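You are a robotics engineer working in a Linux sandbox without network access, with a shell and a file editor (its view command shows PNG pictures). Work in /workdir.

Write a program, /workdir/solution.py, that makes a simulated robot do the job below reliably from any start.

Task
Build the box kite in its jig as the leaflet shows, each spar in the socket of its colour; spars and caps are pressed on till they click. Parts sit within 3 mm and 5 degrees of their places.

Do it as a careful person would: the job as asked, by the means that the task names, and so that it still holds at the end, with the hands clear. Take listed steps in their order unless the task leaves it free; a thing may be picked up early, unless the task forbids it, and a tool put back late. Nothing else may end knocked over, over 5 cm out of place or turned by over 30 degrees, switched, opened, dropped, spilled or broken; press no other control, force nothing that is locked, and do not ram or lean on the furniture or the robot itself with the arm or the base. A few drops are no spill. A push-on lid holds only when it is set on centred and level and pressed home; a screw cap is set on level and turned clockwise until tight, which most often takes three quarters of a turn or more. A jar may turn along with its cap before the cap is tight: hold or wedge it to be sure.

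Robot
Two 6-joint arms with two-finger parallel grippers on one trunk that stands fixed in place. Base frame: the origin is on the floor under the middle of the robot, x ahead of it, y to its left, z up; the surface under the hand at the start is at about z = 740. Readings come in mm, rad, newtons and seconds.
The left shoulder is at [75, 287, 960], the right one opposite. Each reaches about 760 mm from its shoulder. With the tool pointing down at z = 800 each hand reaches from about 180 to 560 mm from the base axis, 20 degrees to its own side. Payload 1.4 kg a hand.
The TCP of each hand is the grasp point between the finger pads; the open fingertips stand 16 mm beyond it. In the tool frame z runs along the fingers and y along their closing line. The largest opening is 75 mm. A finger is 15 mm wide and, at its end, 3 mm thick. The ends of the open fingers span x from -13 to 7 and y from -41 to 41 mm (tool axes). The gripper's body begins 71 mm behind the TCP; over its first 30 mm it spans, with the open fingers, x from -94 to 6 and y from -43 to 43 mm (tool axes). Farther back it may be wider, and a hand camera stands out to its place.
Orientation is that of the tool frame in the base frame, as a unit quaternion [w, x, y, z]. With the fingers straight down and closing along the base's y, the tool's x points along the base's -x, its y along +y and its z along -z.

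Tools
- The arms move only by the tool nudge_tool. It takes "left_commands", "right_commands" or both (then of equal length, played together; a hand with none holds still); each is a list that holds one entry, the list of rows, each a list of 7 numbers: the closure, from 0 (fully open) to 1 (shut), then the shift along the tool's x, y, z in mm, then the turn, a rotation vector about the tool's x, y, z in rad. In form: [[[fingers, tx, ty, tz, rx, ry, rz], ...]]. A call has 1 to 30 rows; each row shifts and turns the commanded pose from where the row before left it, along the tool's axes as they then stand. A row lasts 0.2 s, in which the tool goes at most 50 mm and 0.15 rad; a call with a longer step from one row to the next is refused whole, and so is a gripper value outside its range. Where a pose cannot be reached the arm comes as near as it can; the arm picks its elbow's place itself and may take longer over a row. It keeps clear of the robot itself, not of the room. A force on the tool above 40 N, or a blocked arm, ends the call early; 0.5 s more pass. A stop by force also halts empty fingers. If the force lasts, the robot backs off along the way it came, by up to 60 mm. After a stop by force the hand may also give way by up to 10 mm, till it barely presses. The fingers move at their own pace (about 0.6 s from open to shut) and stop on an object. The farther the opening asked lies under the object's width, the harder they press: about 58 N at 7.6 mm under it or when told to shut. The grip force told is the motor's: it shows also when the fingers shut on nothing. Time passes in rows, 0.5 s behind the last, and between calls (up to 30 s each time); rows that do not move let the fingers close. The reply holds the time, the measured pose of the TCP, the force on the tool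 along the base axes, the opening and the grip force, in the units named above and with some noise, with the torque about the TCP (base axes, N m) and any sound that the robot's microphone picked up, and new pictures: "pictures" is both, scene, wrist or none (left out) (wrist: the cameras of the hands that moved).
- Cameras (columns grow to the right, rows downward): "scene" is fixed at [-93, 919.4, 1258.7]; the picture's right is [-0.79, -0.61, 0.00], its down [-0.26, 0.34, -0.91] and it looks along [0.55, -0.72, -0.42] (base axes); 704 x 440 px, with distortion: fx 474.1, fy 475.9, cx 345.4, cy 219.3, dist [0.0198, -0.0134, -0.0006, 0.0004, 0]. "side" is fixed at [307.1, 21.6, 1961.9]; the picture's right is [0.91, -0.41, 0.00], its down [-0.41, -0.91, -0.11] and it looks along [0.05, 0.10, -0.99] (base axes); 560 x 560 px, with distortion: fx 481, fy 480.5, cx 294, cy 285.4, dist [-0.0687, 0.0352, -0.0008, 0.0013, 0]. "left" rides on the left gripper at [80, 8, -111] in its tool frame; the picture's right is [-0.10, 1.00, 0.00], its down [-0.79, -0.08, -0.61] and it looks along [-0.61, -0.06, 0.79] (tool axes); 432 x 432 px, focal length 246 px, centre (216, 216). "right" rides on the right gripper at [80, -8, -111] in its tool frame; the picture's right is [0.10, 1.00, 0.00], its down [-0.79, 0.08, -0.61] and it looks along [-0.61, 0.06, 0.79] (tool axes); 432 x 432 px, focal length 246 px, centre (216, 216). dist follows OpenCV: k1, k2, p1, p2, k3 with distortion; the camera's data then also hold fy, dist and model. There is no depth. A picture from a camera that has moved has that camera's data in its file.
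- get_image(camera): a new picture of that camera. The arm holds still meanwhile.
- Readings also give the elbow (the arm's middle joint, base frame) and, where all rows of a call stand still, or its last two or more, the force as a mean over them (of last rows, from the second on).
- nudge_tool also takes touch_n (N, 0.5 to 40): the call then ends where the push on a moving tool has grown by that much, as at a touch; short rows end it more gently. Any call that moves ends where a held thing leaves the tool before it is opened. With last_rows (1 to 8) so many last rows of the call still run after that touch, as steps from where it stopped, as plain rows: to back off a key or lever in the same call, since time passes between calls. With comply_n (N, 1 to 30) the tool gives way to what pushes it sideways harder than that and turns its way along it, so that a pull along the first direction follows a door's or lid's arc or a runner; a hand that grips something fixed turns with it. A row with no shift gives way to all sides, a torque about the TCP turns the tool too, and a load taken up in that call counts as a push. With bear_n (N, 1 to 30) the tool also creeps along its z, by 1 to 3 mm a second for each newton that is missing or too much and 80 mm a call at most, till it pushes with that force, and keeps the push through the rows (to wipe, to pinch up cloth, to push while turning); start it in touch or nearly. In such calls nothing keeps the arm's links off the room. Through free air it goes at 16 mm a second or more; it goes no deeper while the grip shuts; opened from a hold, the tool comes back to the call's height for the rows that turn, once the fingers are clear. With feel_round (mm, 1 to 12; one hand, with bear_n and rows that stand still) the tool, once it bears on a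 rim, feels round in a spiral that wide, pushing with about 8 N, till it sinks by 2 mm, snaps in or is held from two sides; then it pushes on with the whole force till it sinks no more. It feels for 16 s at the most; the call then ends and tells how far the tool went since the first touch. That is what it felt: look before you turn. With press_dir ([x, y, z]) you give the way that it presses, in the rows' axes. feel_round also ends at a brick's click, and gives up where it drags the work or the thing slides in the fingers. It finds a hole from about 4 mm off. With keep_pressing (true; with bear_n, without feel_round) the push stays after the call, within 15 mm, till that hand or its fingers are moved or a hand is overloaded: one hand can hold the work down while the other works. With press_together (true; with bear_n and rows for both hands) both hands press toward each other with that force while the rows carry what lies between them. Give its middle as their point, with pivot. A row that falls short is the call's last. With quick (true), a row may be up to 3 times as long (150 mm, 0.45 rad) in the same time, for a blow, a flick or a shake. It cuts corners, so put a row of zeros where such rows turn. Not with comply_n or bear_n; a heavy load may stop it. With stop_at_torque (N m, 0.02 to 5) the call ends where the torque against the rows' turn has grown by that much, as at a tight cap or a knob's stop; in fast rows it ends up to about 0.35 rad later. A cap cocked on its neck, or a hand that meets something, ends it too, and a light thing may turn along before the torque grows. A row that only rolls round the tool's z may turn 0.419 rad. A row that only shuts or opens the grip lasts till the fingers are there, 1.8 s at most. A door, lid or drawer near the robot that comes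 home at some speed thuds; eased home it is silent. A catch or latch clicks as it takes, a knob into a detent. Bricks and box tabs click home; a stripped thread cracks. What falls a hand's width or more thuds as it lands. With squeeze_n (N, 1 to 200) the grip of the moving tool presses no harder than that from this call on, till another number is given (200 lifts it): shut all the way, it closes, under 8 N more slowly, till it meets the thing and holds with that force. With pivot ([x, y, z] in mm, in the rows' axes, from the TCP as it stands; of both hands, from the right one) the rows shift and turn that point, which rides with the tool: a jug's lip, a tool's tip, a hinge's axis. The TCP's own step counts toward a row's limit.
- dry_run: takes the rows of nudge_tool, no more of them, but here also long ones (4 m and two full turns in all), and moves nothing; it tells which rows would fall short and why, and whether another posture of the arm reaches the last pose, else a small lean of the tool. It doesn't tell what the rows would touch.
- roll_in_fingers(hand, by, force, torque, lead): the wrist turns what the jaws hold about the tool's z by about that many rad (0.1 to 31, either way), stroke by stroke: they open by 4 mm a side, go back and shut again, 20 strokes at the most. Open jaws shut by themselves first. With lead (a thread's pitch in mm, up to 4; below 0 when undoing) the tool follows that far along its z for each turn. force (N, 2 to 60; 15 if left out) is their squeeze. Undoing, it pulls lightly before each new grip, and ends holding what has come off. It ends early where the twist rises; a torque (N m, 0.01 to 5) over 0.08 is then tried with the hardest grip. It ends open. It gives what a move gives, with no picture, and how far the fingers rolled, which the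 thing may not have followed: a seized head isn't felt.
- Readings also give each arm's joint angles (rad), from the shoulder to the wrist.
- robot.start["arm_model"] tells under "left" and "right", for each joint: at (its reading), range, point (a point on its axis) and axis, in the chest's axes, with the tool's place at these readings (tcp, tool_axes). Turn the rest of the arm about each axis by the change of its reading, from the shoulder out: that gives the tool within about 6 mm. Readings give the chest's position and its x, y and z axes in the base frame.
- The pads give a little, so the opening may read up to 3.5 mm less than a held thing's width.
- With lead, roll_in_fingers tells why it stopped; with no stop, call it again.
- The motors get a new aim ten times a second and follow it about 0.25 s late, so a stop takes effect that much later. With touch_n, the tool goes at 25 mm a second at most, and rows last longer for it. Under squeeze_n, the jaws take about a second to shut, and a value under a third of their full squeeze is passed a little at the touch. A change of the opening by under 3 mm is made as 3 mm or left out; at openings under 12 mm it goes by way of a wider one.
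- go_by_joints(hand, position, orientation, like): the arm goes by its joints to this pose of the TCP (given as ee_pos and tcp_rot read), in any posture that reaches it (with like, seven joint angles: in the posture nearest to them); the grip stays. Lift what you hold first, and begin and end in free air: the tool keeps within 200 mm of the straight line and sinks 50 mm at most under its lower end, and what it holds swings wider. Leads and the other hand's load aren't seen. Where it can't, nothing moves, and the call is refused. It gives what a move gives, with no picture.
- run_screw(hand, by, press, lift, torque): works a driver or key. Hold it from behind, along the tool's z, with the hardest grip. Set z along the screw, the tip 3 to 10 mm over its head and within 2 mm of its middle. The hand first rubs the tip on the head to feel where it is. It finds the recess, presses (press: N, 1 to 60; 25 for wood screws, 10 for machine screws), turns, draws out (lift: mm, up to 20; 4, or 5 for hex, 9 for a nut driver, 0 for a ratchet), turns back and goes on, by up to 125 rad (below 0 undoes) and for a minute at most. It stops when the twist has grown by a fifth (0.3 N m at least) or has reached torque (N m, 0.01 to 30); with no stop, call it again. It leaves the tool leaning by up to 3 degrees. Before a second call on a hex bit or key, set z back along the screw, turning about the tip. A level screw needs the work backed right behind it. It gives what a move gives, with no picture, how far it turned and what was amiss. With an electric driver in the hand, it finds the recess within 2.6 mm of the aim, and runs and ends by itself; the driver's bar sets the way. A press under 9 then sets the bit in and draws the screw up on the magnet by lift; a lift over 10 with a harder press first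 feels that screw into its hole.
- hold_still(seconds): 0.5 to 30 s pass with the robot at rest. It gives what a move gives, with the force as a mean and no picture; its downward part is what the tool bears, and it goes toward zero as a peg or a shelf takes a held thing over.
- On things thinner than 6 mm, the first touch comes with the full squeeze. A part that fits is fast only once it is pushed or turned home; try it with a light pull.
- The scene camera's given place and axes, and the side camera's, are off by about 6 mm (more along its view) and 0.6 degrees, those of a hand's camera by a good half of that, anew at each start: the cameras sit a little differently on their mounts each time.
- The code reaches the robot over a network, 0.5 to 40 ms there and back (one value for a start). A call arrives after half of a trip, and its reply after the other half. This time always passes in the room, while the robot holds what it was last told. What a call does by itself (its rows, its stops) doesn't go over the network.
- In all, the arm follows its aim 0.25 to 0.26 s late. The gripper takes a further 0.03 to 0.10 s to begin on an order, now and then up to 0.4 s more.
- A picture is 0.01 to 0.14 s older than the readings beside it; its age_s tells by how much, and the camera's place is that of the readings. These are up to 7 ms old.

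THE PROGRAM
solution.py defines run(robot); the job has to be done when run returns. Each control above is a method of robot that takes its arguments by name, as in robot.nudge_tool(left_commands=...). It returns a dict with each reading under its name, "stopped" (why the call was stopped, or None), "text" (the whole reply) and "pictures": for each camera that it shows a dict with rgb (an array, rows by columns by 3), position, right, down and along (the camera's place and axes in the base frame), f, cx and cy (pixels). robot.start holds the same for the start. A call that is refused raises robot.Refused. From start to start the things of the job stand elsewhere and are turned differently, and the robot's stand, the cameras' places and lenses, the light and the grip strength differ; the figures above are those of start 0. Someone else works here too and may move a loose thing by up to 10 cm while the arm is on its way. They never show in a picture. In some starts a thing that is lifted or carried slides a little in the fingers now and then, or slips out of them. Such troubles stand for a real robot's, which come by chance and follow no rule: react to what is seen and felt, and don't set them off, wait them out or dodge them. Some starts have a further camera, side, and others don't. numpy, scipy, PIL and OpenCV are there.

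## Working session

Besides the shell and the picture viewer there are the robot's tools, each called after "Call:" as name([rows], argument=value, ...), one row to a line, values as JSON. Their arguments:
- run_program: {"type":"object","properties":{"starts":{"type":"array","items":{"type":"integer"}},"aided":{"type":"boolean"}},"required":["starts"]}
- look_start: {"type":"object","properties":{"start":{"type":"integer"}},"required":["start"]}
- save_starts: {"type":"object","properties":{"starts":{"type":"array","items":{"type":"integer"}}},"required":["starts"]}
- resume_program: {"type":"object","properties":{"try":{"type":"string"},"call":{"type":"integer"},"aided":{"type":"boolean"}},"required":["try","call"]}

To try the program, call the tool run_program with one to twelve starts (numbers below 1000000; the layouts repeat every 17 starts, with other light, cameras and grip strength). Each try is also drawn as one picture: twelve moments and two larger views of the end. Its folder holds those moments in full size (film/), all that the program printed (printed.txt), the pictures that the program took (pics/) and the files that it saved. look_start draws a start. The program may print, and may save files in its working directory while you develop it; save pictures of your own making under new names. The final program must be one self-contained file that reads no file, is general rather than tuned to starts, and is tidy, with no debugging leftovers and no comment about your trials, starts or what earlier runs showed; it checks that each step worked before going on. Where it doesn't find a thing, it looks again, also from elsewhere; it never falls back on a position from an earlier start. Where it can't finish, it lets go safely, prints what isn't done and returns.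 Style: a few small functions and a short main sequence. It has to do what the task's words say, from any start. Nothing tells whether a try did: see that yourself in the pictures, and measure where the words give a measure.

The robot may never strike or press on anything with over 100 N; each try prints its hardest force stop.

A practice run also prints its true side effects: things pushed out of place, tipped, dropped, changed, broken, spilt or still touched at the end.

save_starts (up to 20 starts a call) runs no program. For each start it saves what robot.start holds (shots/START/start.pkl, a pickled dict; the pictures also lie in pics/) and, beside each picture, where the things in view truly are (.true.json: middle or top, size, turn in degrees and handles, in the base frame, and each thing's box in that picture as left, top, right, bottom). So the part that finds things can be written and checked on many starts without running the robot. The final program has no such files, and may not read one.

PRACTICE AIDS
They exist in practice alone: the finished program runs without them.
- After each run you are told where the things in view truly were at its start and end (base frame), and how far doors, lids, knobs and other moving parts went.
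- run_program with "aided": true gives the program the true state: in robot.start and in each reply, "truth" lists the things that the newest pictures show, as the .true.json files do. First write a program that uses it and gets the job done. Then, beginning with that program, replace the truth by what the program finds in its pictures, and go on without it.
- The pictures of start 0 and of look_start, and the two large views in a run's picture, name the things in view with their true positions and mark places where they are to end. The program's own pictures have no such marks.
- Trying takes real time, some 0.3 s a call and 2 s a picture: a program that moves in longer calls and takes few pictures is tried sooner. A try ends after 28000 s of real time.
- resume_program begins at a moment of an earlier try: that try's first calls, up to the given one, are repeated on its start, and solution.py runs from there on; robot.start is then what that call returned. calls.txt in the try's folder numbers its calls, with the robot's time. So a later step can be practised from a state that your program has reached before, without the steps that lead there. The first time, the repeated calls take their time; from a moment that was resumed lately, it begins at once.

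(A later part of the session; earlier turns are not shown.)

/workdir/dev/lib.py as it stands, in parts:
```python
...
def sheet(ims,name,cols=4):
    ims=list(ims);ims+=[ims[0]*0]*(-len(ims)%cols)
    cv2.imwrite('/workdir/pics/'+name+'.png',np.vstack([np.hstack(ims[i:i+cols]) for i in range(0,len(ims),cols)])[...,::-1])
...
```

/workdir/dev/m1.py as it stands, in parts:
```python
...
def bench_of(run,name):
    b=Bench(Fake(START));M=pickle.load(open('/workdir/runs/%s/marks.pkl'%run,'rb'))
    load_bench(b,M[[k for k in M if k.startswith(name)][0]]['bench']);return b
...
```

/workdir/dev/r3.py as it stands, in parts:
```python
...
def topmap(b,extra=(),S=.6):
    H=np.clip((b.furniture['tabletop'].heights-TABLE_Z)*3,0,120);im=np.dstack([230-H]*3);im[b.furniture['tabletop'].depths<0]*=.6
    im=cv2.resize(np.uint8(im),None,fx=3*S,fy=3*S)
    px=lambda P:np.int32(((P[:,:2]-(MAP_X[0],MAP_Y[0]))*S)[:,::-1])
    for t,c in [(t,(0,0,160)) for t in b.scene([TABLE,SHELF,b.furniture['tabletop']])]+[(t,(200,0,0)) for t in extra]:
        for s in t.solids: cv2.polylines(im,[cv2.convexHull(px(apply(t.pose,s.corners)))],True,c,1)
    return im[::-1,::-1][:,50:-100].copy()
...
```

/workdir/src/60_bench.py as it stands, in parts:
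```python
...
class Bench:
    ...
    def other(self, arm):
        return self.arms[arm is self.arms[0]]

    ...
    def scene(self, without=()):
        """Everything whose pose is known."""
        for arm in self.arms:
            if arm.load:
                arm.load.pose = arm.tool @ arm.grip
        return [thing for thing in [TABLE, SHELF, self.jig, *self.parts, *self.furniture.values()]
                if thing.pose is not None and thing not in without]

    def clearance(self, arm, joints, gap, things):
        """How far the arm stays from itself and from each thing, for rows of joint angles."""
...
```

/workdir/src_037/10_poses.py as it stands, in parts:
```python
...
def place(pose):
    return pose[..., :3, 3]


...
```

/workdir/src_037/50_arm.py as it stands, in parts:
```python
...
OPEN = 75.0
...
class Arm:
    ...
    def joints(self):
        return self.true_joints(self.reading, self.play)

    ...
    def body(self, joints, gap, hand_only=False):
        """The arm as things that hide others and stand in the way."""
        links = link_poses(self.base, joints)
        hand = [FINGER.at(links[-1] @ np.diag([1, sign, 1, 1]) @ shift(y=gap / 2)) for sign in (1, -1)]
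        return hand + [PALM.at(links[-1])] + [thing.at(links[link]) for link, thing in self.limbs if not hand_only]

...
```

Call:
run_program(starts=[72,58,64,61,65,74,71,60,66,67], aided=true)

```text
start 72: the program ran to its end; ended at 3084 s after 1143 calls; force stops 0; side effects: none; picture: runs/038_start72/film.png
truly, at the start (base frame, mm): spacer tube middle [398.0, -130.0, 778.0], turned -93.0 degrees; spacer tube middle [396.0, -174.0, 778.0], turned -93.0 degrees; spacer tube middle [394.0, -218.0, 778.0], turned -93.0 degrees; spacer tube middle [392.0, -262.0, 778.0], turned -93.0 degrees; red sail cell middle [344.0, 283.0, 777.0], turned -85.0 degrees; yellow sail cell middle [557.0, 235.0, 777.0], turned -173.0 degrees; head cross middle [431.0, 486.0, 748.0], turned 101.0 degrees; red long spar middle [549.0, -140.0, 876.0], turned -107.0 degrees; end cap middle [274.0, -180.0, 749.0], turned 147.0 degrees; yellow long spar middle [522.0, -224.0, 876.0], turned -107.0 degrees; end cap middle [658.0, -205.0, 749.0], turned 77.0 degrees; green long spar middle [562.0, -98.0, 876.0], turned -107.0 degrees; end cap middle [337.0, 12.0, 748.0], turned 158.0 degrees; blue long spar middle [535.0, -182.0, 876.0], turned -107.0 degrees; end cap middle [761.0, -49.0, 749.0], turned 115.0 degrees; parts board middle [367.0, -195.0, 752.0], turned -93.0 degrees
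truly, at the end (base frame, mm): spacer tube middle [534.0, 129.0, 875.0], turned -128.0 degrees; spacer tube middle [534.0, 0.0, 875.0], turned 43.0 degrees; spacer tube middle [405.0, 129.0, 875.0], turned -64.0 degrees; spacer tube middle [405.0, -1.0, 875.0], turned -25.0 degrees; red sail cell middle [469.0, 65.0, 807.0], turned 0.0 degrees; yellow sail cell middle [469.0, 64.0, 942.0], turned -180.0 degrees; head cross middle [469.0, 64.0, 988.0], turned 0.0 degrees; red long spar middle [404.0, 129.0, 881.0], turned -83.0 degrees; end cap middle [404.0, -1.0, 1008.0], turned -126.0 degrees; yellow long spar middle [404.0, -1.0, 881.0], turned -108.0 degrees; end cap middle [534.0, -1.0, 1008.0], turned -151.0 degrees; green long spar middle [534.0, -1.0, 881.0], turned -99.0 degrees; end cap middle [534.0, 129.0, 1008.0], turned -151.0 degrees; blue long spar middle [534.0, 129.0, 881.0], turned -73.0 degrees; end cap middle [404.0, 129.0, 1008.0], turned -151.0 degrees; red rung middle [376.0, -498.0, 782.0], turned -90.0 degrees
trouble: the cap lies otherwise than it seemed
trouble: the cap lies otherwise than it seemed
 unseated []

start 58: the program ran to its end; ended at 2950 s after 1100 calls; force stops 0; side effects: none; picture: runs/038_start58/film.png
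truly, at the start (base frame, mm): spacer tube middle [476.0, -40.0, 778.0], turned -91.0 degrees; spacer tube middle [475.0, -84.0, 778.0], turned -91.0 degrees; spacer tube middle [475.0, -128.0, 778.0], turned -91.0 degrees; spacer tube middle [474.0, -172.0, 778.0], turned -91.0 degrees; red sail cell middle [417.0, 293.0, 777.0], turned -74.0 degrees; yellow sail cell middle [640.0, 375.0, 777.0], turned -33.0 degrees; head cross middle [406.0, 495.0, 748.0], turned -94.0 degrees; red long spar middle [578.0, -120.0, 876.0], turned -82.0 degrees; end cap middle [340.0, 41.0, 749.0], turned 108.0 degrees; yellow long spar middle [591.0, -207.0, 876.0], turned -82.0 degrees; end cap middle [732.0, -13.0, 748.0], turned -148.0 degrees; green long spar middle [572.0, -76.0, 876.0], turned -82.0 degrees; end cap middle [391.0, 80.0, 749.0], turned 104.0 degrees; blue long spar middle [585.0, -164.0, 876.0], turned -82.0 degrees; end cap middle [351.0, -247.0, 749.0], turned -73.0 degrees; red rung middle [426.0, -448.0, 782.0], turned -90.0 degrees
truly, at the end (base frame, mm): spacer tube middle [454.0, 51.0, 875.0], turned -87.0 degrees; spacer tube middle [584.0, 49.0, 875.0], turned -40.0 degrees; spacer tube middle [456.0, 181.0, 875.0], turned 173.0 degrees; spacer tube middle [585.0, 179.0, 875.0], turned -148.0 degrees; red sail cell middle [520.0, 115.0, 807.0], turned -1.0 degrees; yellow sail cell middle [520.0, 114.0, 942.0], turned -91.0 degrees; head cross middle [520.0, 115.0, 988.0], turned 179.0 degrees; red long spar middle [456.0, 181.0, 881.0], turned -56.0 degrees; end cap middle [584.0, 49.0, 1008.0], turned -103.0 degrees; yellow long spar middle [454.0, 51.0, 881.0], turned -95.0 degrees; end cap middle [586.0, 179.0, 1008.0], turned -17.0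 degrees; green long spar middle [584.0, 49.0, 881.0], turned -120.0 degrees; end cap middle [454.0, 51.0, 1008.0], turned -178.0 degrees; blue long spar middle [586.0, 179.0, 881.0], turned -62.0 degrees; end cap middle [456.0, 181.0, 1008.0], turned -142.0 degrees; red rung middle [426.0, -448.0, 782.0], turned -90.0 degrees
 unseated []

start 64: the program ran to its end; ended at 2498 s after 924 calls; force stops 0; side effects: none; picture: runs/038_start64/film.png
truly, at the start (base frame, mm): spacer tube middle [394.0, -117.0, 778.0], turned -88.0 degrees; spacer tube middle [395.0, -161.0, 778.0], turned -88.0 degrees; spacer tube middle [397.0, -205.0, 778.0], turned -88.0 degrees; spacer tube middle [398.0, -249.0, 778.0], turned -88.0 degrees; red sail cell middle [360.0, 259.0, 777.0], turned -80.0 degrees; yellow sail cell middle [581.0, 262.0, 777.0], turned 104.0 degrees; head cross middle [438.0, 458.0, 748.0], turned -19.0 degrees; red long spar middle [518.0, -127.0, 876.0], turned -91.0 degrees; end cap middle [324.0, -41.0, 749.0], turned 97.0 degrees; yellow long spar middle [516.0, -215.0, 876.0], turned -91.0 degrees; end cap middle [718.0, -133.0, 748.0], turned 170.0 degrees; green long spar middle [519.0, -83.0, 876.0], turned -91.0 degrees; end cap middle [600.0, -61.0, 749.0], turned -128.0 degrees; blue long spar middle [517.0, -171.0, 876.0], turned -91.0 degrees; end cap middle [289.0, -275.0, 748.0], turned -6.0 degrees; parts board middle [368.0, -183.0, 752.0], turned -88.0 degrees
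truly, at the end (base frame, mm): spacer tube middle [534.0, 130.0, 875.0], turned -122.0 degrees; spacer tube middle [534.0, 0.0, 875.0], turned 40.0 degrees; spacer tube middle [404.0, 129.0, 875.0], turned -130.0 degrees; spacer tube middle [405.0, 0.0, 875.0], turned -49.0 degrees; red sail cell middle [469.0, 65.0, 807.0], turned 0.0 degrees; yellow sail cell middle [470.0, 65.0, 942.0], turned 90.0 degrees; head cross middle [470.0, 65.0, 988.0], turned -90.0 degrees; red long spar middle [404.0, 129.0, 881.0], turned -53.0 degrees; end cap middle [404.0, 129.0, 1008.0], turned -139.0 degrees; yellow long spar middle [405.0, -1.0, 881.0], turned -69.0 degrees; end cap middle [535.0, 0.0, 1008.0], turned -110.0 degrees; end cap middle [534.0, 130.0, 1008.0], turned -161.0 degrees; blue long spar middle [534.0, 130.0, 881.0], turned -57.0 degrees; end cap middle [405.0, -1.0, 1008.0], turned 72.0 degrees; red rung middle [376.0, -498.0, 782.0], turned -90.0 degrees; green rung middle [376.0, -456.0, 782.0], turned -90.0 degrees
trouble: the cap lies otherwise than it seemed
trouble: the cap lies otherwise than it seemed
 unseated []

start 61: the program ran to its end; ended at 2607 s after 938 calls; force stops 0; side effects: none; picture: runs/038_start61/film.png
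truly, at the start (base frame, mm): spacer tube middle [489.0, -136.0, 778.0], turned -95.0 degrees; spacer tube middle [485.0, -180.0, 778.0], turned -95.0 degrees; spacer tube middle [481.0, -224.0, 778.0], turned -95.0 degrees; spacer tube middle [477.0, -268.0, 778.0], turned -95.0 degrees; red sail cell middle [435.0, 268.0, 777.0], turned -68.0 degrees; yellow sail cell middle [649.0, 253.0, 777.0], turned 108.0 degrees; head cross middle [457.0, 465.0, 748.0], turned -97.0 degrees; red long spar middle [646.0, -110.0, 876.0], turned -72.0 degrees; end cap middle [404.0, -169.0, 756.0], turned 175.0 degrees; yellow long spar middle [673.0, -194.0, 876.0], turned -72.0 degrees; end cap middle [379.0, 1.0, 749.0], turned 89.0 degrees; green long spar middle [632.0, -68.0, 876.0], turned -72.0 degrees; end cap middle [722.0, -280.0, 749.0], turned 115.0 degrees; blue long spar middle [660.0, -152.0, 876.0], turned -72.0 degrees; end cap middle [348.0, -191.0, 749.0], turned -105.0 degrees; red rung middle [426.0, -372.0, 782.0], turned -90.0 degrees
truly, at the end (base frame, mm): spacer tube middle [586.0, 129.0, 875.0], turned -149.0 degrees; spacer tube middle [585.0, 0.0, 875.0], turned -35.0 degrees; spacer tube middle [456.0, 131.0, 875.0], turned -48.0 degrees; spacer tube middle [454.0, 1.0, 875.0], turned -43.0 degrees; red sail cell middle [521.0, 65.0, 807.0], turned -1.0 degrees; yellow sail cell middle [520.0, 65.0, 942.0], turned 89.0 degrees; head cross middle [521.0, 65.0, 988.0], turned 179.0 degrees; red long spar middle [456.0, 131.0, 881.0], turned -77.0 degrees; end cap middle [584.0, -1.0, 1008.0], turned -112.0 degrees; yellow long spar middle [454.0, 1.0, 881.0], turned -95.0 degrees; end cap middle [454.0, 1.0, 1008.0], turned -151.0 degrees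; green long spar middle [584.0, -1.0, 881.0], turned -80.0 degrees; end cap middle [586.0, 129.0, 1008.0], turned 154.0 degrees; blue long spar middle [586.0, 129.0, 881.0], turned -67.0 degrees; end cap middle [456.0, 131.0, 1008.0], turned -170.0 degrees; red rung middle [426.0, -498.0, 782.0], turned -90.0 degrees
trouble: the cap lies otherwise than it seemed
trouble: the cap is not seen in its place
 unseated []

start 65: the program ran to its end; ended at 2492 s after 926 calls; force stops 0; side effects: none; picture: runs/038_start65/film.png
truly, at the start (base frame, mm): spacer tube middle [469.0, -39.0, 778.0], turned -89.0 degrees; spacer tube middle [469.0, -83.0, 778.0], turned -89.0 degrees; spacer tube middle [470.0, -127.0, 778.0], turned -89.0 degrees; spacer tube middle [470.0, -171.0, 778.0], turned -89.0 degrees; red sail cell middle [420.0, 318.0, 777.0], turned 29.0 degrees; yellow sail cell middle [615.0, 320.0, 777.0], turned -99.0 degrees; head cross middle [482.0, 521.0, 748.0], turned -93.0 degrees; red long spar middle [660.0, -98.0, 876.0], turned -94.0 degrees; end cap middle [683.0, 187.0, 749.0], turned -54.0 degrees; yellow long spar middle [653.0, -186.0, 876.0], turned -94.0 degrees; end cap middle [574.0, -26.0, 748.0], turned -87.0 degrees; green long spar middle [663.0, -54.0, 876.0], turned -94.0 degrees; end cap middle [458.0, -243.0, 749.0], turned -28.0 degrees; blue long spar middle [656.0, -142.0, 876.0], turned -94.0 degrees; end cap middle [342.0, -131.0, 748.0], turned -169.0 degrees; red rung middle [426.0, -448.0, 782.0], turned -90.0 degrees
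truly, at the end (base frame, mm): spacer tube middle [585.0, 51.0, 875.0], turned -29.0 degrees; spacer tube middle [585.0, 181.0, 875.0], turned -149.0 degrees; spacer tube middle [456.0, 51.0, 875.0], turned -48.0 degrees; spacer tube middle [456.0, 180.0, 875.0], turned -169.0 degrees; red sail cell middle [520.0, 116.0, 807.0], turned 90.0 degrees; yellow sail cell middle [521.0, 116.0, 942.0], turned -90.0 degrees; head cross middle [521.0, 116.0, 988.0], turned -180.0 degrees; red long spar middle [456.0, 181.0, 881.0], turned -95.0 degrees; end cap middle [586.0, 181.0, 1008.0], turned 162.0 degrees; yellow long spar middle [456.0, 51.0, 881.0], turned -126.0 degrees; end cap middle [456.0, 51.0, 1008.0], turned -133.0 degrees; green long spar middle [586.0, 51.0, 881.0], turned -104.0 degrees; end cap middle [456.0, 181.0, 1008.0], turned 171.0 degrees; blue long spar middle [586.0, 181.0, 881.0], turned -60.0 degrees; end cap middle [586.0, 51.0, 1008.0], turned -163.0 degrees; red rung middle [426.0, -448.0, 782.0], turned -90.0 degrees
trouble: the cap lies otherwise than it seemed
 unseated []

start 74: the program ran to its end; ended at 2751 s after 1025 calls; force stops 0; side effects: none; picture: runs/038_start74/film.png
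truly, at the start (base frame, mm): spacer tube middle [468.0, -54.0, 778.0], turned -90.0 degrees; spacer tube middle [468.0, -98.0, 778.0], turned -90.0 degrees; spacer tube middle [468.0, -142.0, 778.0], turned -90.0 degrees; spacer tube middle [468.0, -186.0, 778.0], turned -90.0 degrees; red sail cell middle [453.0, 324.0, 777.0], turned 90.0 degrees; yellow sail cell middle [635.0, 387.0, 777.0], turned 73.0 degrees; head cross middle [440.0, 505.0, 748.0], turned 96.0 degrees; red long spar middle [644.0, -129.0, 876.0], turned -105.0 degrees; end cap middle [683.0, 168.0, 749.0], turned 26.0 degrees; yellow long spar middle [621.0, -214.0, 876.0], turned -105.0 degrees; end cap middle [531.0, -145.0, 748.0], turned 109.0 degrees; green long spar middle [655.0, -86.0, 876.0], turned -105.0 degrees; end cap middle [522.0, -235.0, 749.0], turned -95.0 degrees; blue long spar middle [632.0, -171.0, 876.0], turned -105.0 degrees; end cap middle [333.0, 24.0, 749.0], turned -87.0 degrees; red rung middle [426.0, -448.0, 782.0], turned -90.0 degrees
truly, at the end (base frame, mm): spacer tube middle [586.0, 51.0, 875.0], turned -30.0 degrees; spacer tube middle [455.0, 51.0, 875.0], turned -95.0 degrees; spacer tube middle [456.0, 180.0, 875.0], turned -170.0 degrees; spacer tube middle [586.0, 181.0, 875.0], turned -150.0 degrees; red sail cell middle [521.0, 116.0, 807.0], turned 90.0 degrees; yellow sail cell middle [521.0, 116.0, 942.0], turned 0.0 degrees; head cross middle [521.0, 115.0, 988.0], turned 0.0 degrees; red long spar middle [456.0, 181.0, 881.0], turned -74.0 degrees; end cap middle [586.0, 51.0, 1008.0], turned 165.0 degrees; yellow long spar middle [456.0, 51.0, 881.0], turned -105.0 degrees; end cap middle [456.0, 51.0, 1008.0], turned -166.0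 degrees; green long spar middle [586.0, 51.0, 881.0], turned -105.0 degrees; end cap middle [456.0, 181.0, 1008.0], turned 178.0 degrees; blue long spar middle [586.0, 181.0, 881.0], turned -73.0 degrees; end cap middle [586.0, 181.0, 1008.0], turned 151.0 degrees; red rung middle [426.0, -448.0, 782.0], turned -90.0 degrees
trouble: the cap is not seen in its place
trouble: the cap lies otherwise than it seemed
trouble: the cap does not go on
trouble: the cap lies otherwise than it seemed
trouble: the cap lies otherwise than it seemed
 unseated []

start 71: the program ran to its end; ended at 1692 s after 606 calls; force stops 0; side effects: none; picture: runs/038_start71/film.png
truly, at the start (base frame, mm): spacer tube middle [477.0, -102.0, 778.0], turned -103.0 degrees; spacer tube middle [467.0, -144.0, 778.0], turned -103.0 degrees; spacer tube middle [457.0, -187.0, 778.0], turned -103.0 degrees; spacer tube middle [447.0, -230.0, 778.0], turned -103.0 degrees; red sail cell middle [328.0, 279.0, 777.0], turned -94.0 degrees; yellow sail cell middle [511.0, 267.0, 777.0], turned 178.0 degrees; head cross middle [407.0, 457.0, 748.0], turned -174.0 degrees; red long spar middle [608.0, -109.0, 876.0], turned -64.0 degrees; end cap middle [304.0, 131.0, 748.0], turned 52.0 degrees; yellow long spar middle [647.0, -187.0, 876.0], turned -64.0 degrees; end cap middle [301.0, -290.0, 749.0], turned -61.0 degrees; green long spar middle [588.0, -69.0, 876.0], turned -64.0 degrees; end cap middle [218.0, -191.0, 749.0], turned 129.0 degrees; blue long spar middle [627.0, -148.0, 876.0], turned -64.0 degrees; end cap middle [328.0, -250.0, 749.0], turned -81.0 degrees; green rung middle [326.0, -456.0, 782.0], turned -90.0 degrees
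truly, at the end (base frame, mm): spacer tube middle [356.0, 0.0, 875.0], turned 8.0 degrees; spacer tube middle [484.0, 130.0, 875.0], turned -168.0 degrees; spacer tube middle [485.0, 1.0, 875.0], turned 7.0 degrees; spacer tube middle [355.0, 130.0, 875.0], turned -20.0 degrees; red sail cell middle [420.0, 65.0, 807.0], turned 0.0 degrees; yellow sail cell middle [421.0, 65.0, 942.0], turned -179.0 degrees; head cross middle [420.0, 64.0, 988.0], turned 90.0 degrees; red long spar middle [355.0, 129.0, 881.0], turned -65.0 degrees; end cap middle [285.0, 227.0, 748.0], turned 17.0 degrees; yellow long spar middle [356.0, -1.0, 881.0], turned -69.0 degrees; end cap middle [301.0, -290.0, 749.0], turned -61.0 degrees; green long spar middle [486.0, 0.0, 881.0], turned -95.0 degrees; end cap middle [218.0, -191.0, 749.0], turned 129.0 degrees; blue long spar middle [485.0, 130.0, 881.0], turned -46.0 degrees; end cap middle [328.0, -250.0, 749.0], turned -81.0 degrees; foot cross middle [420.0, 65.0, 759.0], turned -90.0 degrees
EXC     DEV['troubles'] = DEV.get('troubles', 0) + 1; assert DEV['troubles'] < 14, 'troubles'  # dev
                                                         ^^^^^^^^^^^^^^^^^^^^
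AssertionError: troubles

trouble: the cap is not seen in its place
trouble: the left arm finds no free way
trouble: the left arm finds no free way
trouble: the left arm finds no free way
trouble: the left arm finds no free way
trouble: the left arm finds no free way
trouble: the left arm finds no free way
trouble: the left arm finds no free way
trouble: the left arm finds no free way
trouble: the left arm finds no free way
trouble: the left arm finds no free way
trouble: the left arm finds no free way
trouble: the left arm finds no free way
trouble: the left arm finds no free way
 unseated ['cap', 'cap', 'cap', 'cap']

start 60: the program ran to its end; ended at 2543 s after 955 calls; force stops 0; side effects: none; picture: runs/038_start60/film.png
truly, at the start (base frame, mm): spacer tube middle [352.0, -128.0, 778.0], turned -95.0 degrees; spacer tube middle [348.0, -172.0, 778.0], turned -95.0 degrees; spacer tube middle [344.0, -215.0, 778.0], turned -95.0 degrees; spacer tube middle [340.0, -259.0, 778.0], turned -95.0 degrees; red sail cell middle [318.0, 265.0, 777.0], turned -90.0 degrees; yellow sail cell middle [528.0, 235.0, 777.0], turned 99.0 degrees; head cross middle [499.0, 410.0, 748.0], turned -92.0 degrees; red long spar middle [496.0, -233.0, 876.0], turned -97.0 degrees; end cap middle [577.0, -112.0, 749.0], turned 157.0 degrees; yellow long spar middle [486.0, -320.0, 876.0], turned -97.0 degrees; end cap middle [592.0, -368.0, 749.0], turned -154.0 degrees; green long spar middle [502.0, -189.0, 876.0], turned -97.0 degrees; end cap middle [406.0, -265.0, 748.0], turned -25.0 degrees; blue long spar middle [491.0, -276.0, 876.0], turned -97.0 degrees; end cap middle [318.0, -343.0, 748.0], turned -161.0 degrees; parts board middle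 [318.0, -191.0, 752.0], turned -95.0 degrees
truly, at the end (base frame, mm): spacer tube middle [355.0, -49.0, 875.0], turned -85.0 degrees; spacer tube middle [486.0, -49.0, 875.0], turned -99.0 degrees; spacer tube middle [485.0, 80.0, 875.0], turned -125.0 degrees; spacer tube middle [355.0, 80.0, 875.0], turned -123.0 degrees; red sail cell middle [420.0, 15.0, 807.0], turned 0.0 degrees; yellow sail cell middle [421.0, 15.0, 942.0], turned 90.0 degrees; head cross middle [420.0, 15.0, 988.0], turned -180.0 degrees; red long spar middle [355.0, 80.0, 881.0], turned -55.0 degrees; end cap middle [485.0, 81.0, 1008.0], turned -159.0 degrees; yellow long spar middle [356.0, -50.0, 881.0], turned -101.0 degrees; end cap middle [356.0, -50.0, 1008.0], turned -89.0 degrees; green long spar middle [486.0, -49.0, 881.0], turned -77.0 degrees; end cap middle [355.0, 80.0, 1008.0], turned -156.0 degrees; blue long spar middle [485.0, 81.0, 881.0], turned -58.0 degrees; end cap middle [486.0, -49.0, 1008.0], turned -134.0 degrees; green rung middle [326.0, -506.0, 782.0], turned -90.0 degrees
trouble: the tube is not seen in its place
trouble: the cap lies otherwise than it seemed
trouble: the cap lies otherwise than it seemed
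trouble: the cap lies otherwise than it seemed
 unseated []

start 66: the program ran to its end; ended at 2374 s after 883 calls; force stops 0; side effects: none; picture: runs/038_start66/film.png
truly, at the start (base frame, mm): spacer tube middle [421.0, -114.0, 778.0], turned -86.0 degrees; spacer tube middle [424.0, -158.0, 778.0], turned -86.0 degrees; spacer tube middle [427.0, -202.0, 778.0], turned -86.0 degrees; spacer tube middle [430.0, -246.0, 778.0], turned -86.0 degrees; red sail cell middle [386.0, 284.0, 777.0], turned -84.0 degrees; yellow sail cell middle [636.0, 52.0, 777.0], turned 87.0 degrees; head cross middle [602.0, 278.0, 748.0], turned 27.0 degrees; red long spar middle [543.0, -135.0, 876.0], turned -71.0 degrees; end cap middle [285.0, -40.0, 748.0], turned 137.0 degrees; yellow long spar middle [571.0, -219.0, 876.0], turned -71.0 degrees; end cap middle [357.0, -8.0, 749.0], turned 112.0 degrees; green long spar middle [529.0, -94.0, 876.0], turned -71.0 degrees; end cap middle [329.0, 86.0, 749.0], turned 99.0 degrees; blue long spar middle [557.0, -177.0, 876.0], turned -71.0 degrees; end cap middle [301.0, -196.0, 748.0], turned -128.0 degrees; red rung middle [376.0, -498.0, 782.0], turned -90.0 degrees
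truly, at the end (base frame, mm): spacer tube middle [535.0, 130.0, 875.0], turned -150.0 degrees; spacer tube middle [535.0, 1.0, 875.0], turned 21.0 degrees; spacer tube middle [406.0, 130.0, 875.0], turned -140.0 degrees; spacer tube middle [406.0, 1.0, 875.0], turned -28.0 degrees; red sail cell middle [470.0, 66.0, 807.0], turned 0.0 degrees; yellow sail cell middle [471.0, 66.0, 942.0], turned 90.0 degrees; head cross middle [471.0, 65.0, 988.0], turned 0.0 degrees; red long spar middle [405.0, 130.0, 881.0], turned -21.0 degrees; end cap middle [535.0, 131.0, 1008.0], turned 118.0 degrees; yellow long spar middle [405.0, 0.0, 881.0], turned -80.0 degrees; end cap middle [405.0, 130.0, 1008.0], turned -149.0 degrees; green long spar middle [535.0, 1.0, 881.0], turned -70.0 degrees; end cap middle [405.0, 0.0, 1008.0], turned -162.0 degrees; blue long spar middle [535.0, 131.0, 881.0], turned -45.0 degrees; end cap middle [535.0, 1.0, 1008.0], turned -133.0 degrees; red rung middle [376.0, -498.0, 782.0], turned -90.0 degrees
trouble: the cap does not go on
 unseated []

start 67: the program ran to its end; ended at 2422 s after 882 calls; force stops 0; side effects: none; picture: runs/038_start67/film.png
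truly, at the start (base frame, mm): spacer tube middle [414.0, -149.0, 778.0], turned -87.0 degrees; spacer tube middle [416.0, -193.0, 778.0], turned -87.0 degrees; spacer tube middle [418.0, -237.0, 778.0], turned -87.0 degrees; spacer tube middle [420.0, -281.0, 778.0], turned -87.0 degrees; red sail cell middle [316.0, 356.0, 777.0], turned 96.0 degrees; yellow sail cell middle [510.0, 259.0, 777.0], turned -88.0 degrees; head cross middle [500.0, 462.0, 748.0], turned 109.0 degrees; red long spar middle [609.0, -136.0, 876.0], turned -121.0 degrees; end cap middle [309.0, 176.0, 749.0], turned 56.0 degrees; yellow long spar middle [563.0, -212.0, 876.0], turned -121.0 degrees; end cap middle [307.0, -34.0, 749.0], turned 143.0 degrees; green long spar middle [632.0, -99.0, 876.0], turned -121.0 degrees; end cap middle [240.0, 26.0, 748.0], turned -124.0 degrees; blue long spar middle [586.0, -174.0, 876.0], turned -121.0 degrees; end cap middle [297.0, -82.0, 748.0], turned -105.0 degrees; parts board middle [389.0, -216.0, 752.0], turned -87.0 degrees
truly, at the end (base frame, mm): spacer tube middle [485.0, 130.0, 875.0], turned -170.0 degrees; spacer tube middle [485.0, 1.0, 875.0], turned 33.0 degrees; spacer tube middle [354.0, 129.0, 875.0], turned 165.0 degrees; spacer tube middle [355.0, 0.0, 875.0], turned -32.0 degrees; red sail cell middle [421.0, 65.0, 807.0], turned -179.0 degrees; yellow sail cell middle [420.0, 65.0, 942.0], turned -89.0 degrees; head cross middle [420.0, 65.0, 988.0], turned 0.0 degrees; red long spar middle [354.0, 129.0, 881.0], turned -66.0 degrees; end cap middle [484.0, 131.0, 1008.0], turned 117.0 degrees; yellow long spar middle [356.0, -1.0, 881.0], turned -50.0 degrees; end cap middle [486.0, 1.0, 1008.0], turned -134.0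 degrees; green long spar middle [486.0, 1.0, 881.0], turned -32.0 degrees; end cap middle [354.0, 129.0, 1008.0], turned -160.0 degrees; blue long spar middle [484.0, 131.0, 881.0], turned -53.0 degrees; end cap middle [356.0, -1.0, 1008.0], turned -159.0 degrees; red rung middle [326.0, -498.0, 782.0], turned -90.0 degrees
 unseated []
```

```bash
cd /workdir; tail -50 runs/038_start71/log.txt | cut -c1-220; echo; grep -n "secure\|relocate\|better" runs/038_start71/log.txt | cut -c1-200; cat dev/m1.py dev/lib.py dev/r3.py
```

```text
trouble: the left arm finds no free way
trouble: the left arm finds no free way
trouble: the left arm finds no free way
trouble: the left arm finds no free way
trouble: the left arm finds no free way
trouble: the left arm finds no free way
trouble: the left arm finds no free way
trouble: the left arm finds no free way
trouble: the left arm finds no free way
trouble: the left arm finds no free way
trouble: the left arm finds no free way
trouble: the left arm finds no free way
Traceback (most recent call last):
  File "solution.py", line 1682, in persist
    account_for_parts(bench)
    ~~~~~~~~~~~~~~~~~^^^^^^^
  File "solution.py", line 1598, in account_for_parts
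    search(bench)
    ~~~~~~^^^^^^^
  File "solution.py", line 1581, in search
    views = survey(bench, scatter=1.0)
  File "solution.py", line 926, in survey
    views.append(bench.look(arm, joints[clear][0]))
                 ~~~~~~~~~~^^^^^^^^^^^^^^^^^^^^^^^
  File "solution.py", line 863, in look
    self.travel(arm, joints)
    ~~~~~~~~~~~^^^^^^^^^^^^^
  File "solution.py", line 848, in travel
    stops = self.route(arm, arm.joints, goal, things, margin, patience)
  File "solution.py", line 841, in route
    raise NoWay('the %s arm finds no free way' % arm.side)
<run_path>.NoWay: the left arm finds no free way

During handling of the above exception, another exception occurred:

Traceback (most recent call last):
  File "solution.py", line 1780, in run
    try: _run(Spy(robot))
         ~~~~^^^^^^^^^^^^
  File "solution.py", line 1715, in run
    build(bench)
    ~~~~~^^^^^^^
  File "solution.py", line 1696, in build
    persist(bench, build_in, name, height)
    ~~~~~~~^^^^^^^^^^^^^^^^^^^^^^^^^^^^^^^
  File "solution.py", line 1687, in persist
    DEV['troubles'] = DEV.get('troubles', 0) + 1; assert DEV['troubles'] < 14, 'troubles'  # dev
                                                         ^^^^^^^^^^^^^^^^^^^^
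AssertionError: troubles
MARK end call 606 wall 1512 cpu 264

from lib import *
import resource,tracemalloc
def bench_of(run,name):
    b=Bench(Fake(START));M=pickle.load(open('/workdir/runs/%s/marks.pkl'%run,'rb'))
    load_bench(b,M[[k for k in M if k.startswith(name)][0]]['bench']);return b
def st(T): return (as_step(T)*[1,1,1,57.3,57.3,57.3]).round(1)
def meas(name,f):
    tracemalloc.start();t=time.time();r=f();print(name,'%.1fs'%(time.time()-t),'peak %d MB'%(tracemalloc.get_traced_memory()[1]/1e6));tracemalloc.stop();return r
def kite(b): return Thing('kite', [block((-73, 73), (-73, 73), (0, 250))], b.jig.pose)
if __name__=='__main__':
    b=bench_of('033_start21','secure 7');cap=max(b.loose('cap'),key=lambda c:c.middle[0])
    print('rss',resource.getrusage(0).ru_maxrss//1000)
    for p in b.loose(): meas('any '+p.name,lambda:any_pick(b,[p],b.scene()))
    meas('rake',lambda:rake_plan(b,cap,b.scene(b.loose())+[kite(b)]))
    meas('best',lambda:best_plan(b,b.loose('cap'),227.5));meas('best',lambda:best_plan(b,b.loose('tube'),75))
    meas('view',lambda:b.viewpoints(b.arms[1],place(b.jig.pose),(200,400)))
    D=load('029_start23');b,V=meas('views',lambda:rebuild(D,D['marks']['cal2']))
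    for p in b.parts: p.pose=None
    meas('stock',lambda:take_stock(b,V[:20]))
import glob,pickle,sys,time,json,os
for _f in sorted(glob.glob('/workdir/src/[0-8]*.py')): exec(compile(open(_f).read(),_f,'exec'))
np.set_printoptions(precision=2,suppress=True,linewidth=200)
class Fake:
    def __init__(s,start): s.start=start
def draw(view,things,z=2,scene=(),crop=None,flip=True,size=None):
    pts=[]
    for t in things:
        eye=place(view.camera);P=t.outline(eye)[0]
        if not len(P): continue
        P=P[~t.hides(eye,P,-.15)];ok=view.sees(P+1.5*unit(eye-P),[o for o in scene if o is not t and o.name!=t.name])
        pts+=[(u,o) for u,o in zip(view.project(P),ok)]
    x0,y0,w=0,0,432
    if crop is not None:
        c=view.project(crop[0])[0];w=crop[1];x0,y0=c[0]-w/2,c[1]-w/2
    if size: z=size/w
    n=int(round(w*z))
    im=cv2.warpAffine(view.rgb,np.array([[z,0,(.5-x0)*z-.5],[0,z,(.5-y0)*z-.5]]),(n,n),flags=cv2.INTER_CUBIC)
    for u,o in pts:
        if abs(u).max()<3000: cv2.circle(im,tuple(int(round(v)) for v in (u-(x0,y0)+.5)*z-.5),0 if z<3 else 1,(0,255,255) if o else (255,0,255),-1)
    return im[::-1,::-1].copy() if flip else im
def sheet(ims,name,cols=4):
    ims=list(ims);ims+=[ims[0]*0]*(-len(ims)%cols)
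    cv2.imwrite('/workdir/pics/'+name+'.png',np.vstack([np.hstack(ims[i:i+cols]) for i in range(0,len(ims),cols)])[...,::-1])
def marks(view,thing,scene,reach=2.0,slide=(0,0),least=.3):
    P,n,o,s=view.edges(thing,[t for t in scene if t is not thing],reach,slide)
    if not len(P): return P,n,np.zeros(0,int)
    w=s*np.exp(-.5*(o/reach)**2);i=w.argmax(1);r=np.arange(len(P));k=w[r,i]>least
    q=view.project(P)+o[r,i][:,None]*n;L=apply(inv(thing.pose),P)
    return P[k],q[k],np.array([abs(x.distance(L)) for x in thing.solids]).argmin(0)[k]
def hull_gap(uv,q):
    h=uv[cv2.convexHull(uv.astype(np.float32),returnPoints=False)[:,0]];e=np.roll(h,-1,0)-h;k=norm(e,axis=1)>1e-3;h,e=h[k],e[k];n=unit(e[:,::-1]*(1,-1));n*=np.sign(((h-h.mean(0))*n).sum(1))[:,None]
    return (q@n.T-(h*n).sum(1)).max(1)
def outline_gap(view,corners,pose,q,idx):
    r=np.zeros(len(q))
    for k in set(idx): r[idx==k]=hull_gap(view.project(apply(pose,corners[k])),q[idx==k])
    return r
_t=open('/workdir/dev/tail.py').read()
exec(_t[_t.index('def load_bench'):_t.index('def mark(')])
START=pickle.load(open('/workdir/shots/0/start.pkl','rb'))
def load(run):
    return pickle.load(open(glob.glob('/workdir/runs/'+run+'/dev.pkl')[0],'rb'))
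def pic(D,i):
    x=D['rgbs'][i];return x if x.ndim==3 else cv2.imdecode(x,1)[...,::-1].copy()
def rebuild(D,rec):
    b=Bench(Fake(START));load_bench(b,rec['bench']);V=[]
    for r in rec['views']:
        a=b.arms[r['side']=='right'];v=View(a,dict(rgb=pic(D,r['id']),f=245.6,cx=216,cy=216),b.arms)
        v.stances={x:r['stances'][x.side] for x in b.arms};v.refresh();v.id=r['id'];V.append(v)
    return b,V
def label(im,t):
    im=np.ascontiguousarray(im);cv2.putText(im,str(t),(4,18),0,.55,(0,0,0),3);cv2.putText(im,str(t),(4,18),0,.55,(255,255,0),1);return im
def truth(s):
    out={}
    for f in glob.glob(f'/workdir/shots/{s%17}/pics/*.true.json'):
        for t in json.load(open(f))['things']: out[t['name'],tuple(t['centre'])]=t
    return list(out.values())
JIGS={0:(420,115),2:(420,65),4:(470,65),9:(420,15),7:(520,115),13:(470,65)}
def jig_xy(b): return 20+50*round((b.jig.pose[0,3]-20)/50),15+50*round((b.jig.pose[1,3]-15)/50)
def true_pose(t,kind):
    return shift(*t['centre'])@turn('z',np.radians(t['yaw']))@turn('y',np.radians(t['tilt'])*(kind=='cap'))@shift(z=-HEIGHTS[kind]/2)
def set_truth(b,st):
    W=b.jig.pose@inv(shift(*jig_xy(b),770));used=[]
    for t in truth(st):
        for p in b.parts:
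            if p not in used and all(w in t['name'] for w in p.name.split()) and 'foot' not in t['name'] and ('end' in t['name'] or p.kind!='cap') and('spacer' in t['name'] or p.kind!='tube'):
                p.pose=W@true_pose(t,p.kind);p.true=t;used.append(p);break
from lib import *
def topmap(b,extra=(),S=.6):
    H=np.clip((b.furniture['tabletop'].heights-TABLE_Z)*3,0,120);im=np.dstack([230-H]*3);im[b.furniture['tabletop'].depths<0]*=.6
    im=cv2.resize(np.uint8(im),None,fx=3*S,fy=3*S)
    px=lambda P:np.int32(((P[:,:2]-(MAP_X[0],MAP_Y[0]))*S)[:,::-1])
    for t,c in [(t,(0,0,160)) for t in b.scene([TABLE,SHELF,b.furniture['tabletop']])]+[(t,(200,0,0)) for t in extra]:
        for s in t.solids: cv2.polylines(im,[cv2.convexHull(px(apply(t.pose,s.corners)))],True,c,1)
    return im[::-1,::-1][:,50:-100].copy()
if __name__=='__main__':
  ims=[]
  for run in sys.argv[1:]:
    D=load(run);b,V=rebuild(D,D['marks']['cal2']);b.furniture['tabletop']=Tabletop(V[:20],b.scene([TABLE]));ims.append(label(topmap(b),run))
  sheet(ims,'c1',2)
```

```bash
cd /workdir; for s in 74 66; do echo == $s; grep -B14 -A12 "does not go on" runs/038_start$s/log.txt | cut -c1-240; done
```

```text
== 74
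1.7   at [-1.6 -0.4  0.   0.  -0.1 -0.3] gap 14.5 [-1.9  0.9  0.2 -0.3 -0.1  0. ] -0 5 5 2 0 lifted 14.5
  sight 3 grip [-0.3  0.8  0.  -0.2 -0.4  0.2] 0.73 39 kite [ 1.9  0.1  0.6 -0.1  0.   0.4] 0.53 1359 rel [-1.7  0.7 20.3  0.4 -0.2 -0.4] true ([585.0, 50.0, 1040.0], 1, 165.0)
0.2   in [ 0.9  0.3 -4.5]
  push 4 False [ 0.1 -0.4 -1.2] [2.7, 2.0, 6.0] 14.5
  down [0.6 0.1 0.3]
  [773] heard: snap
  push 15 True [-1.5 -0.7 -9.2] [-0.9, -0.5, 16.2] 14.5
MARK cap 13 call 778 wall 1675 cpu 121
cap left -2.13 [333.  26. 749.] [ 65.   65.  227.5] [-9.  0.  9.] 100.0
  relook 3 [-0.4  1.2  0.4] [ 0.4 -2.9 -3. ] 0.96 94 [-0.6  1.2  0.5] 0.9 34
2.5 2.5 4.1 2.0   at [ 1.7 -1.   0.6  0.2  0.3  0.2] gap 15.1 [ 1.9 -1.5  0.4  0.3  0.4  0.2] -0 1 0 1 -0 lifted 15.1
  [802] left hand out of reach, approached as far as the arm can: row 18 (row 18: the arm would meet the other arm; short by 15.0 mm and 0.035 rad)
  sight 3 grip [  1.3  -0.4  -1.7   0.  -13.2  -0.9] 0.6 52 kite [ 1.   1.5 -1.5 -0.  -0.2  0. ] 0.52 870 rel [  0.2  -2.6  20.2  -1.1 -12.6  -0.2] true ([585.0, 179.0, 1038.0], 3, 143.0)
  sight 3 grip [-1.8  0.8  2.5 -0.  15.3  0.1] 0.72 61 kite [ 0.3  1.1  0.3  0.1 -0.   0.1] 0.61 1040 rel [-1.2 -0.6 18.4  0.  15.3 -0.2] true ([586.0, 179.0, 1038.0], 15, 134.0)
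trouble: the cap does not go on
  better 800 1.99 1.36 [521.9 433.2   0.    0.    0.  -74.8] [-10.5   0.  748.    0.   90.    0. ]
1.5   lowered [ 0.7 -0.3  0.5]
  inspect 3 0.93 [522.3 433.8 749.1] [ 86. -76.] ([525.0, 431.0, 748.0], 87, 105.0)
cap left -4.11 [522. 434. 749.] [ 65.   65.  227.5] [-8.  0. 16.] 60.0
  relook 3 [-0.4 -0.  -0.3] [-0.4 -0.  -1. ] 0.94 94 [-0.6 -0.1 -0.3] 0.92 36
0.1   at [-0.  -0.1  0.7  0.  -0.  -0.2] gap 15.1 [-0.4 -0.1  0.5  0.  -0.2 -0.1] 0 3 1 1 -5 lifted 15.1
  sight 3 grip [ 0.1  0.6  1.1  0.   1.9 -0. ] 0.81 54 kite [ 0.5  1.6  0.6  0.1 -0.1  0.2] 0.5 1277 rel [-1.  -3.2 19.3 -0.1  1.8 -0.6] true ([584.0, 178.0, 1039.0], 1, 151.0)
0.2   in [ 1.   0.8 -8.4]
  down [1.  0.8 3.6]
  [879] heard: snap
  push 15 True [-1.4  0.8 -8.5] [0.0, -0.6, 16.6] 15.1
MARK cap 14 call 884 wall 1922 cpu 128
== 66
cap right -1.87 [ 314. -302.  748.] [-65.   65.  227.5] [-8.  1. 14.] 70.0
  relook 3 [-0.  -0.1  0.1] [-0.2 -0.1 -1.5] 0.96 96 [-0.4 -0.3  0.1] 0.91 36
1.4   at [-1.4  0.5  0.4 -0.2  0.2 -0.3] gap 14.7 [-1.6  0.6  0.2 -0.2  0.2 -0.3] -0 -1 -0 -1 -1 lifted 14.7
  sight 3 grip [ 1.8  0.1 -0.9  0.  -9.1 -0. ] 0.58 38 kite [-0.5 -0.7  0.9  0.   0.1  0.4] 0.61 2071 rel [ 1.1  2.2 18.8 -1.6 -9.  -0.3] true ([404.0, 132.0, 1039.0], 1, -159.0)
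  sight 3 grip [-0.8  0.2 -0.5  0.1  1.2 -0.2] 0.49 41 kite [-0.8 -1.   0.8  0.1  0.   0.4] 0.6 2037 rel [ 0.5  2.5 18.4 -0.2  1.3 -0.3] true ([405.0, 132.0, 1038.0], 8, -149.0)
0.6   in [ 0.   1.7 -8.3]
  down [0.  1.7 3.7]
  [786] heard: snap
  push 15 True [-0.4 -0.2 -5.5] [-2.0, -3.5, 14.8] 14.7
MARK cap 16 call 791 wall 1887 cpu 126
cap left 0.04 [326.  88. 749.] [-65.  -65.  227.5] [-9. -2. 11.] 90.0
  relook 3 [ 0.1 -0.3 -0.2] [ 0.  -0.6 -1.7] 0.85 94 [ 0.  -0.1 -0.1] 0.7 34
2.0   at [-0.9  1.8  2.3 -0.3 -0.3 -0. ] gap 14.6 [-1.   2.   1.7 -0.4 -0.1 -0.2] 0 5 5 2 1 lifted 14.6
  sight 3 grip [-9.7  1.4  3.3 -0.1 61.9 -0.1] 0.53 46 kite [ 0.6  0.4  0.   0.  -0.   0.2] 0.66 1601 rel [-11.7  -0.8  25.4 -10.1  61.1   0.8] true ([405.0, 1.0, 1039.0], 2, 172.0)
trouble: the cap does not go on
  better 800 2.12 1.43 [377.7 290.8   0.    0.    0.   62.7] [ -9.1   0.  755.2 -10.5 119.7  -6. ]
1.8 0.5   lowered [0.4 0.  4.5]
  inspect 3 0.88 [381.7 292.4 748.9] [92. 61.] ([385.0, 290.0, 748.0], 87, -118.0)
cap left -1.88 [382. 292. 749.] [-65.  -65.  227.5] [-8. -1. 16.] 60.0
  relook 3 [-0.9 -0.5  0.4] [-0.6 -4.9 -2.5] 0.87 94 [-1.  -0.5  0.5] 0.88 36
1.4   at [ 0.8 -1.1  1.3 -0.1  0.1 -0.1] gap 14.6 [ 0.5 -0.4  1.  -0.1 -0.   0.2] -0 -0 -0 -1 0 lifted 14.6
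  sight 3 grip [ 0.2  0.5 -0.1  0.1  0.2 -0.2] 0.67 51 kite [ 0.9  0.5  0.4  0.  -0.1  0.1] 0.67 2010 rel [-2.4 -0.3 18.   0.1  0.5 -0.3] true ([404.0, 0.0, 1038.0], 1, -162.0)
0.6   in [  0.5  -0.7 -11.3]
  down [ 0.5 -0.7  0.7]
  [875] heard: snap
  push 15 True [-2.5 -0.3 -4.4] [-0.1, 2.6, 12.9] 14.6
MARK cap 17 call 880 wall 2125 cpu 134
```

```bash
cd /workdir; grep -v "no free way" runs/038_start71/log.txt | grep -B32 -m1 Traceback | cut -c1-220; cd dev; cat > n1.py <<'P'
from m1 import *
from r3 import topmap
b=bench_of('038_start71','end')
for a in b.arms:
    o=b.other(a);things=b.scene()+o.body(o.joints,o.gap)
    print(a.side,a.joints,place(a.tool),a.gap,a.opening)
    for g in (a.gap,OPEN):
        c=b.clearance(a,a.joints[None],g,things)[:,0]
        print([(n,round(x)) for n,x in zip(['self']+[t.name for t in things],c) if x<34])
a=b.arms[0]
sheet([topmap(b,a.body(a.joints,a.gap))],'c1',1)
P
python3 n1.py; ls ../runs/038_start71/pics | tail -5; ls ../runs/038_start71/film
```

```text
  sight 3 grip [-0.3 -0.6 -0.7  0.1  0.4 -0. ] 0.82 130 kite [-0.6  0.7 -0.9  0.1  0.   0. ] 0.65 659 rel [-1.2  0.4 21.   0.1  0.4  0.1] true ([353.0, 130.0, 1060.0], 0, -20.0)
0.8   in [  0.4  -0.  -19.3]
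  down [0.9 1.  0.1]
  confirm 2 [0.4 1.4 0. ] 0.92 123 ([355.0, 132.0, 875.0], 0, -21.0)
MARK tube 8 call 457 wall 983 cpu 72
tube right -2.75 [ 475. -102.  779.] [-65. -65.  75.] [-7.  1. 53.] 70.0
  relook 3 [-2.1  0.2 -1. ] [ 0.2  0.3 -0.2] 0.89 196 [-2.   0.3 -1.1] 0.88 64
2.0   at [ 1.9 -0.5 -0.1  0.   0.1 -0.1] gap 12.2 [ 1.6 -0.4 -0.1  0.  -0.  -0.1] -0 1 1 1 0 lifted 12.2
  sight 3 grip [ 0.2  0.9  0.  -0.2  0.6 -0.4] 0.69 137 kite [ 0.8  0.2 -1.1  0.   0.  -0.3] 0.73 528 rel [-2.   1.3 19.9  0.5  0.7  0.4] true ([354.0, -1.0, 1059.0], 1, 7.0)
1.6 1.4 0.7   in [ -0.9   0.2 -18.1]
  down [-0.6  0.4  1.2]
  confirm 2 [-0.5  1.1  0. ] 0.87 123 ([354.0, 1.0, 875.0], 0, 7.0)
MARK tube 9 call 509 wall 1097 cpu 74
yellow cell left -3.87 [509. 266. 778.] [  0.   0. 135.] [-2. 65. 63.] 30.0
  relook 3 [-0.1  0.3 -0.5] [-0.1 -0.1 -0. ] 0.71 1011 [ 0.   0.3 -1. ] 0.63 410
1.4   at [-1.4  0.2  0.1 -0.1 -0.4  0.1] gap 1.0 [-0.3 -0.6 -0.1  0.3 -0.2  0.2] -0 5 3 3 2 lifted 1.0
  sight 3 grip [ 1.5 -0.5 -1.3 -0.2  0.1  0.2] 0.62 762 kite [-1.6  0.7 -0.1  0.1 -0.1  0.2] 0.61 588 rel [ 1.   0.2 20.3  0.1  0.2 -0.1] true ([420.0, 66.0, 1066.0], 1, -180.0)
0.6   in [  0.3  -0.1 -19.9]
  down [ 1.1 -1.1  0.3]
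  confirm 2 [ 0.3  0.  -2.6] 0.49 613 ([421.0, 65.0, 943.0], 0, -179.0)
MARK yellow cell 10 call 556 wall 1219 cpu 89
cross left -3.05 [405. 456. 747.] [  0.   0. 210.] [-34. -34.  16.] 20.0
  relook 3 [-1.  -0.3  0.8] [ 0.  0. -0.] 0.84 932 [-0.9 -0.4  0.8] 0.82 341
1.1   at [ 0.6 -0.9 -0.1  0.1 -0.  -0.3] gap 9.0 [ 1.9 -1.3 -0.2  0.3  0.3 -0.2] -0 2 0 1 0 lifted 9.0
  sight 3 grip [ 0.  -0.3  0.5  0.   0.1  0.3] 0.67 761 kite [ 0.3  1.7  0.4 -0.1  0.   0.5] 0.59 1488 rel [ 0.2 -1.2 18.9 -0.1  0.3 -1. ] true ([419.0, 64.0, 1037.0], 0, 90.0)
2.5 1.1   in [ -1.   -0.3 -20.6]
  down [-1.2 -0.6  0.8]
  confirm 2 [ 0.5 -0.9  0.5] 0.62 677 ([420.0, 64.0, 988.0], 0, 90.0)
MARK cross 11 call 597 wall 1315 cpu 103
cap left -1.87 [302. 130. 749.] [ 65.   65.  227.5] [-9. -2. 13.] 80.0
  relook 3 [-1.5 -0.7  0.1] [4.4 9.1 0.2] 0.46 85 [-1.5 -0.7  0.1] 0.0 34
trouble: the cap is not seen in its place
Traceback (most recent call last):
left [-0.84  0.21  2.4   0.41  0.07 -1.35] [293.78 132.84 801.42] 37.8 75.0
[('shelf', 17), ('jig', 27), ('red spar', 23), ('red cell', 20), ('yellow cell', 20), ('tube', 20)]
[('shelf', 17), ('jig', 21), ('red spar', 21), ('red cell', 14), ('yellow cell', 20), ('tube', 18)]
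right [-0.9  -0.25  1.55  1.3  -0.01 -0.01] [ 224.63 -500.94 1110.26] 74.9 75.0
[]
[]
660_left.png
662_left.json
662_left.png
666_left.json
666_left.png
00_0s.png
01_37s.png
02_90s.png
03_161s.png
04_256s.png
05_399s.png
06_556s.png
07_871s.png
08_1022s.png
09_1199s.png
10_1475s.png
11_1692s.png
```

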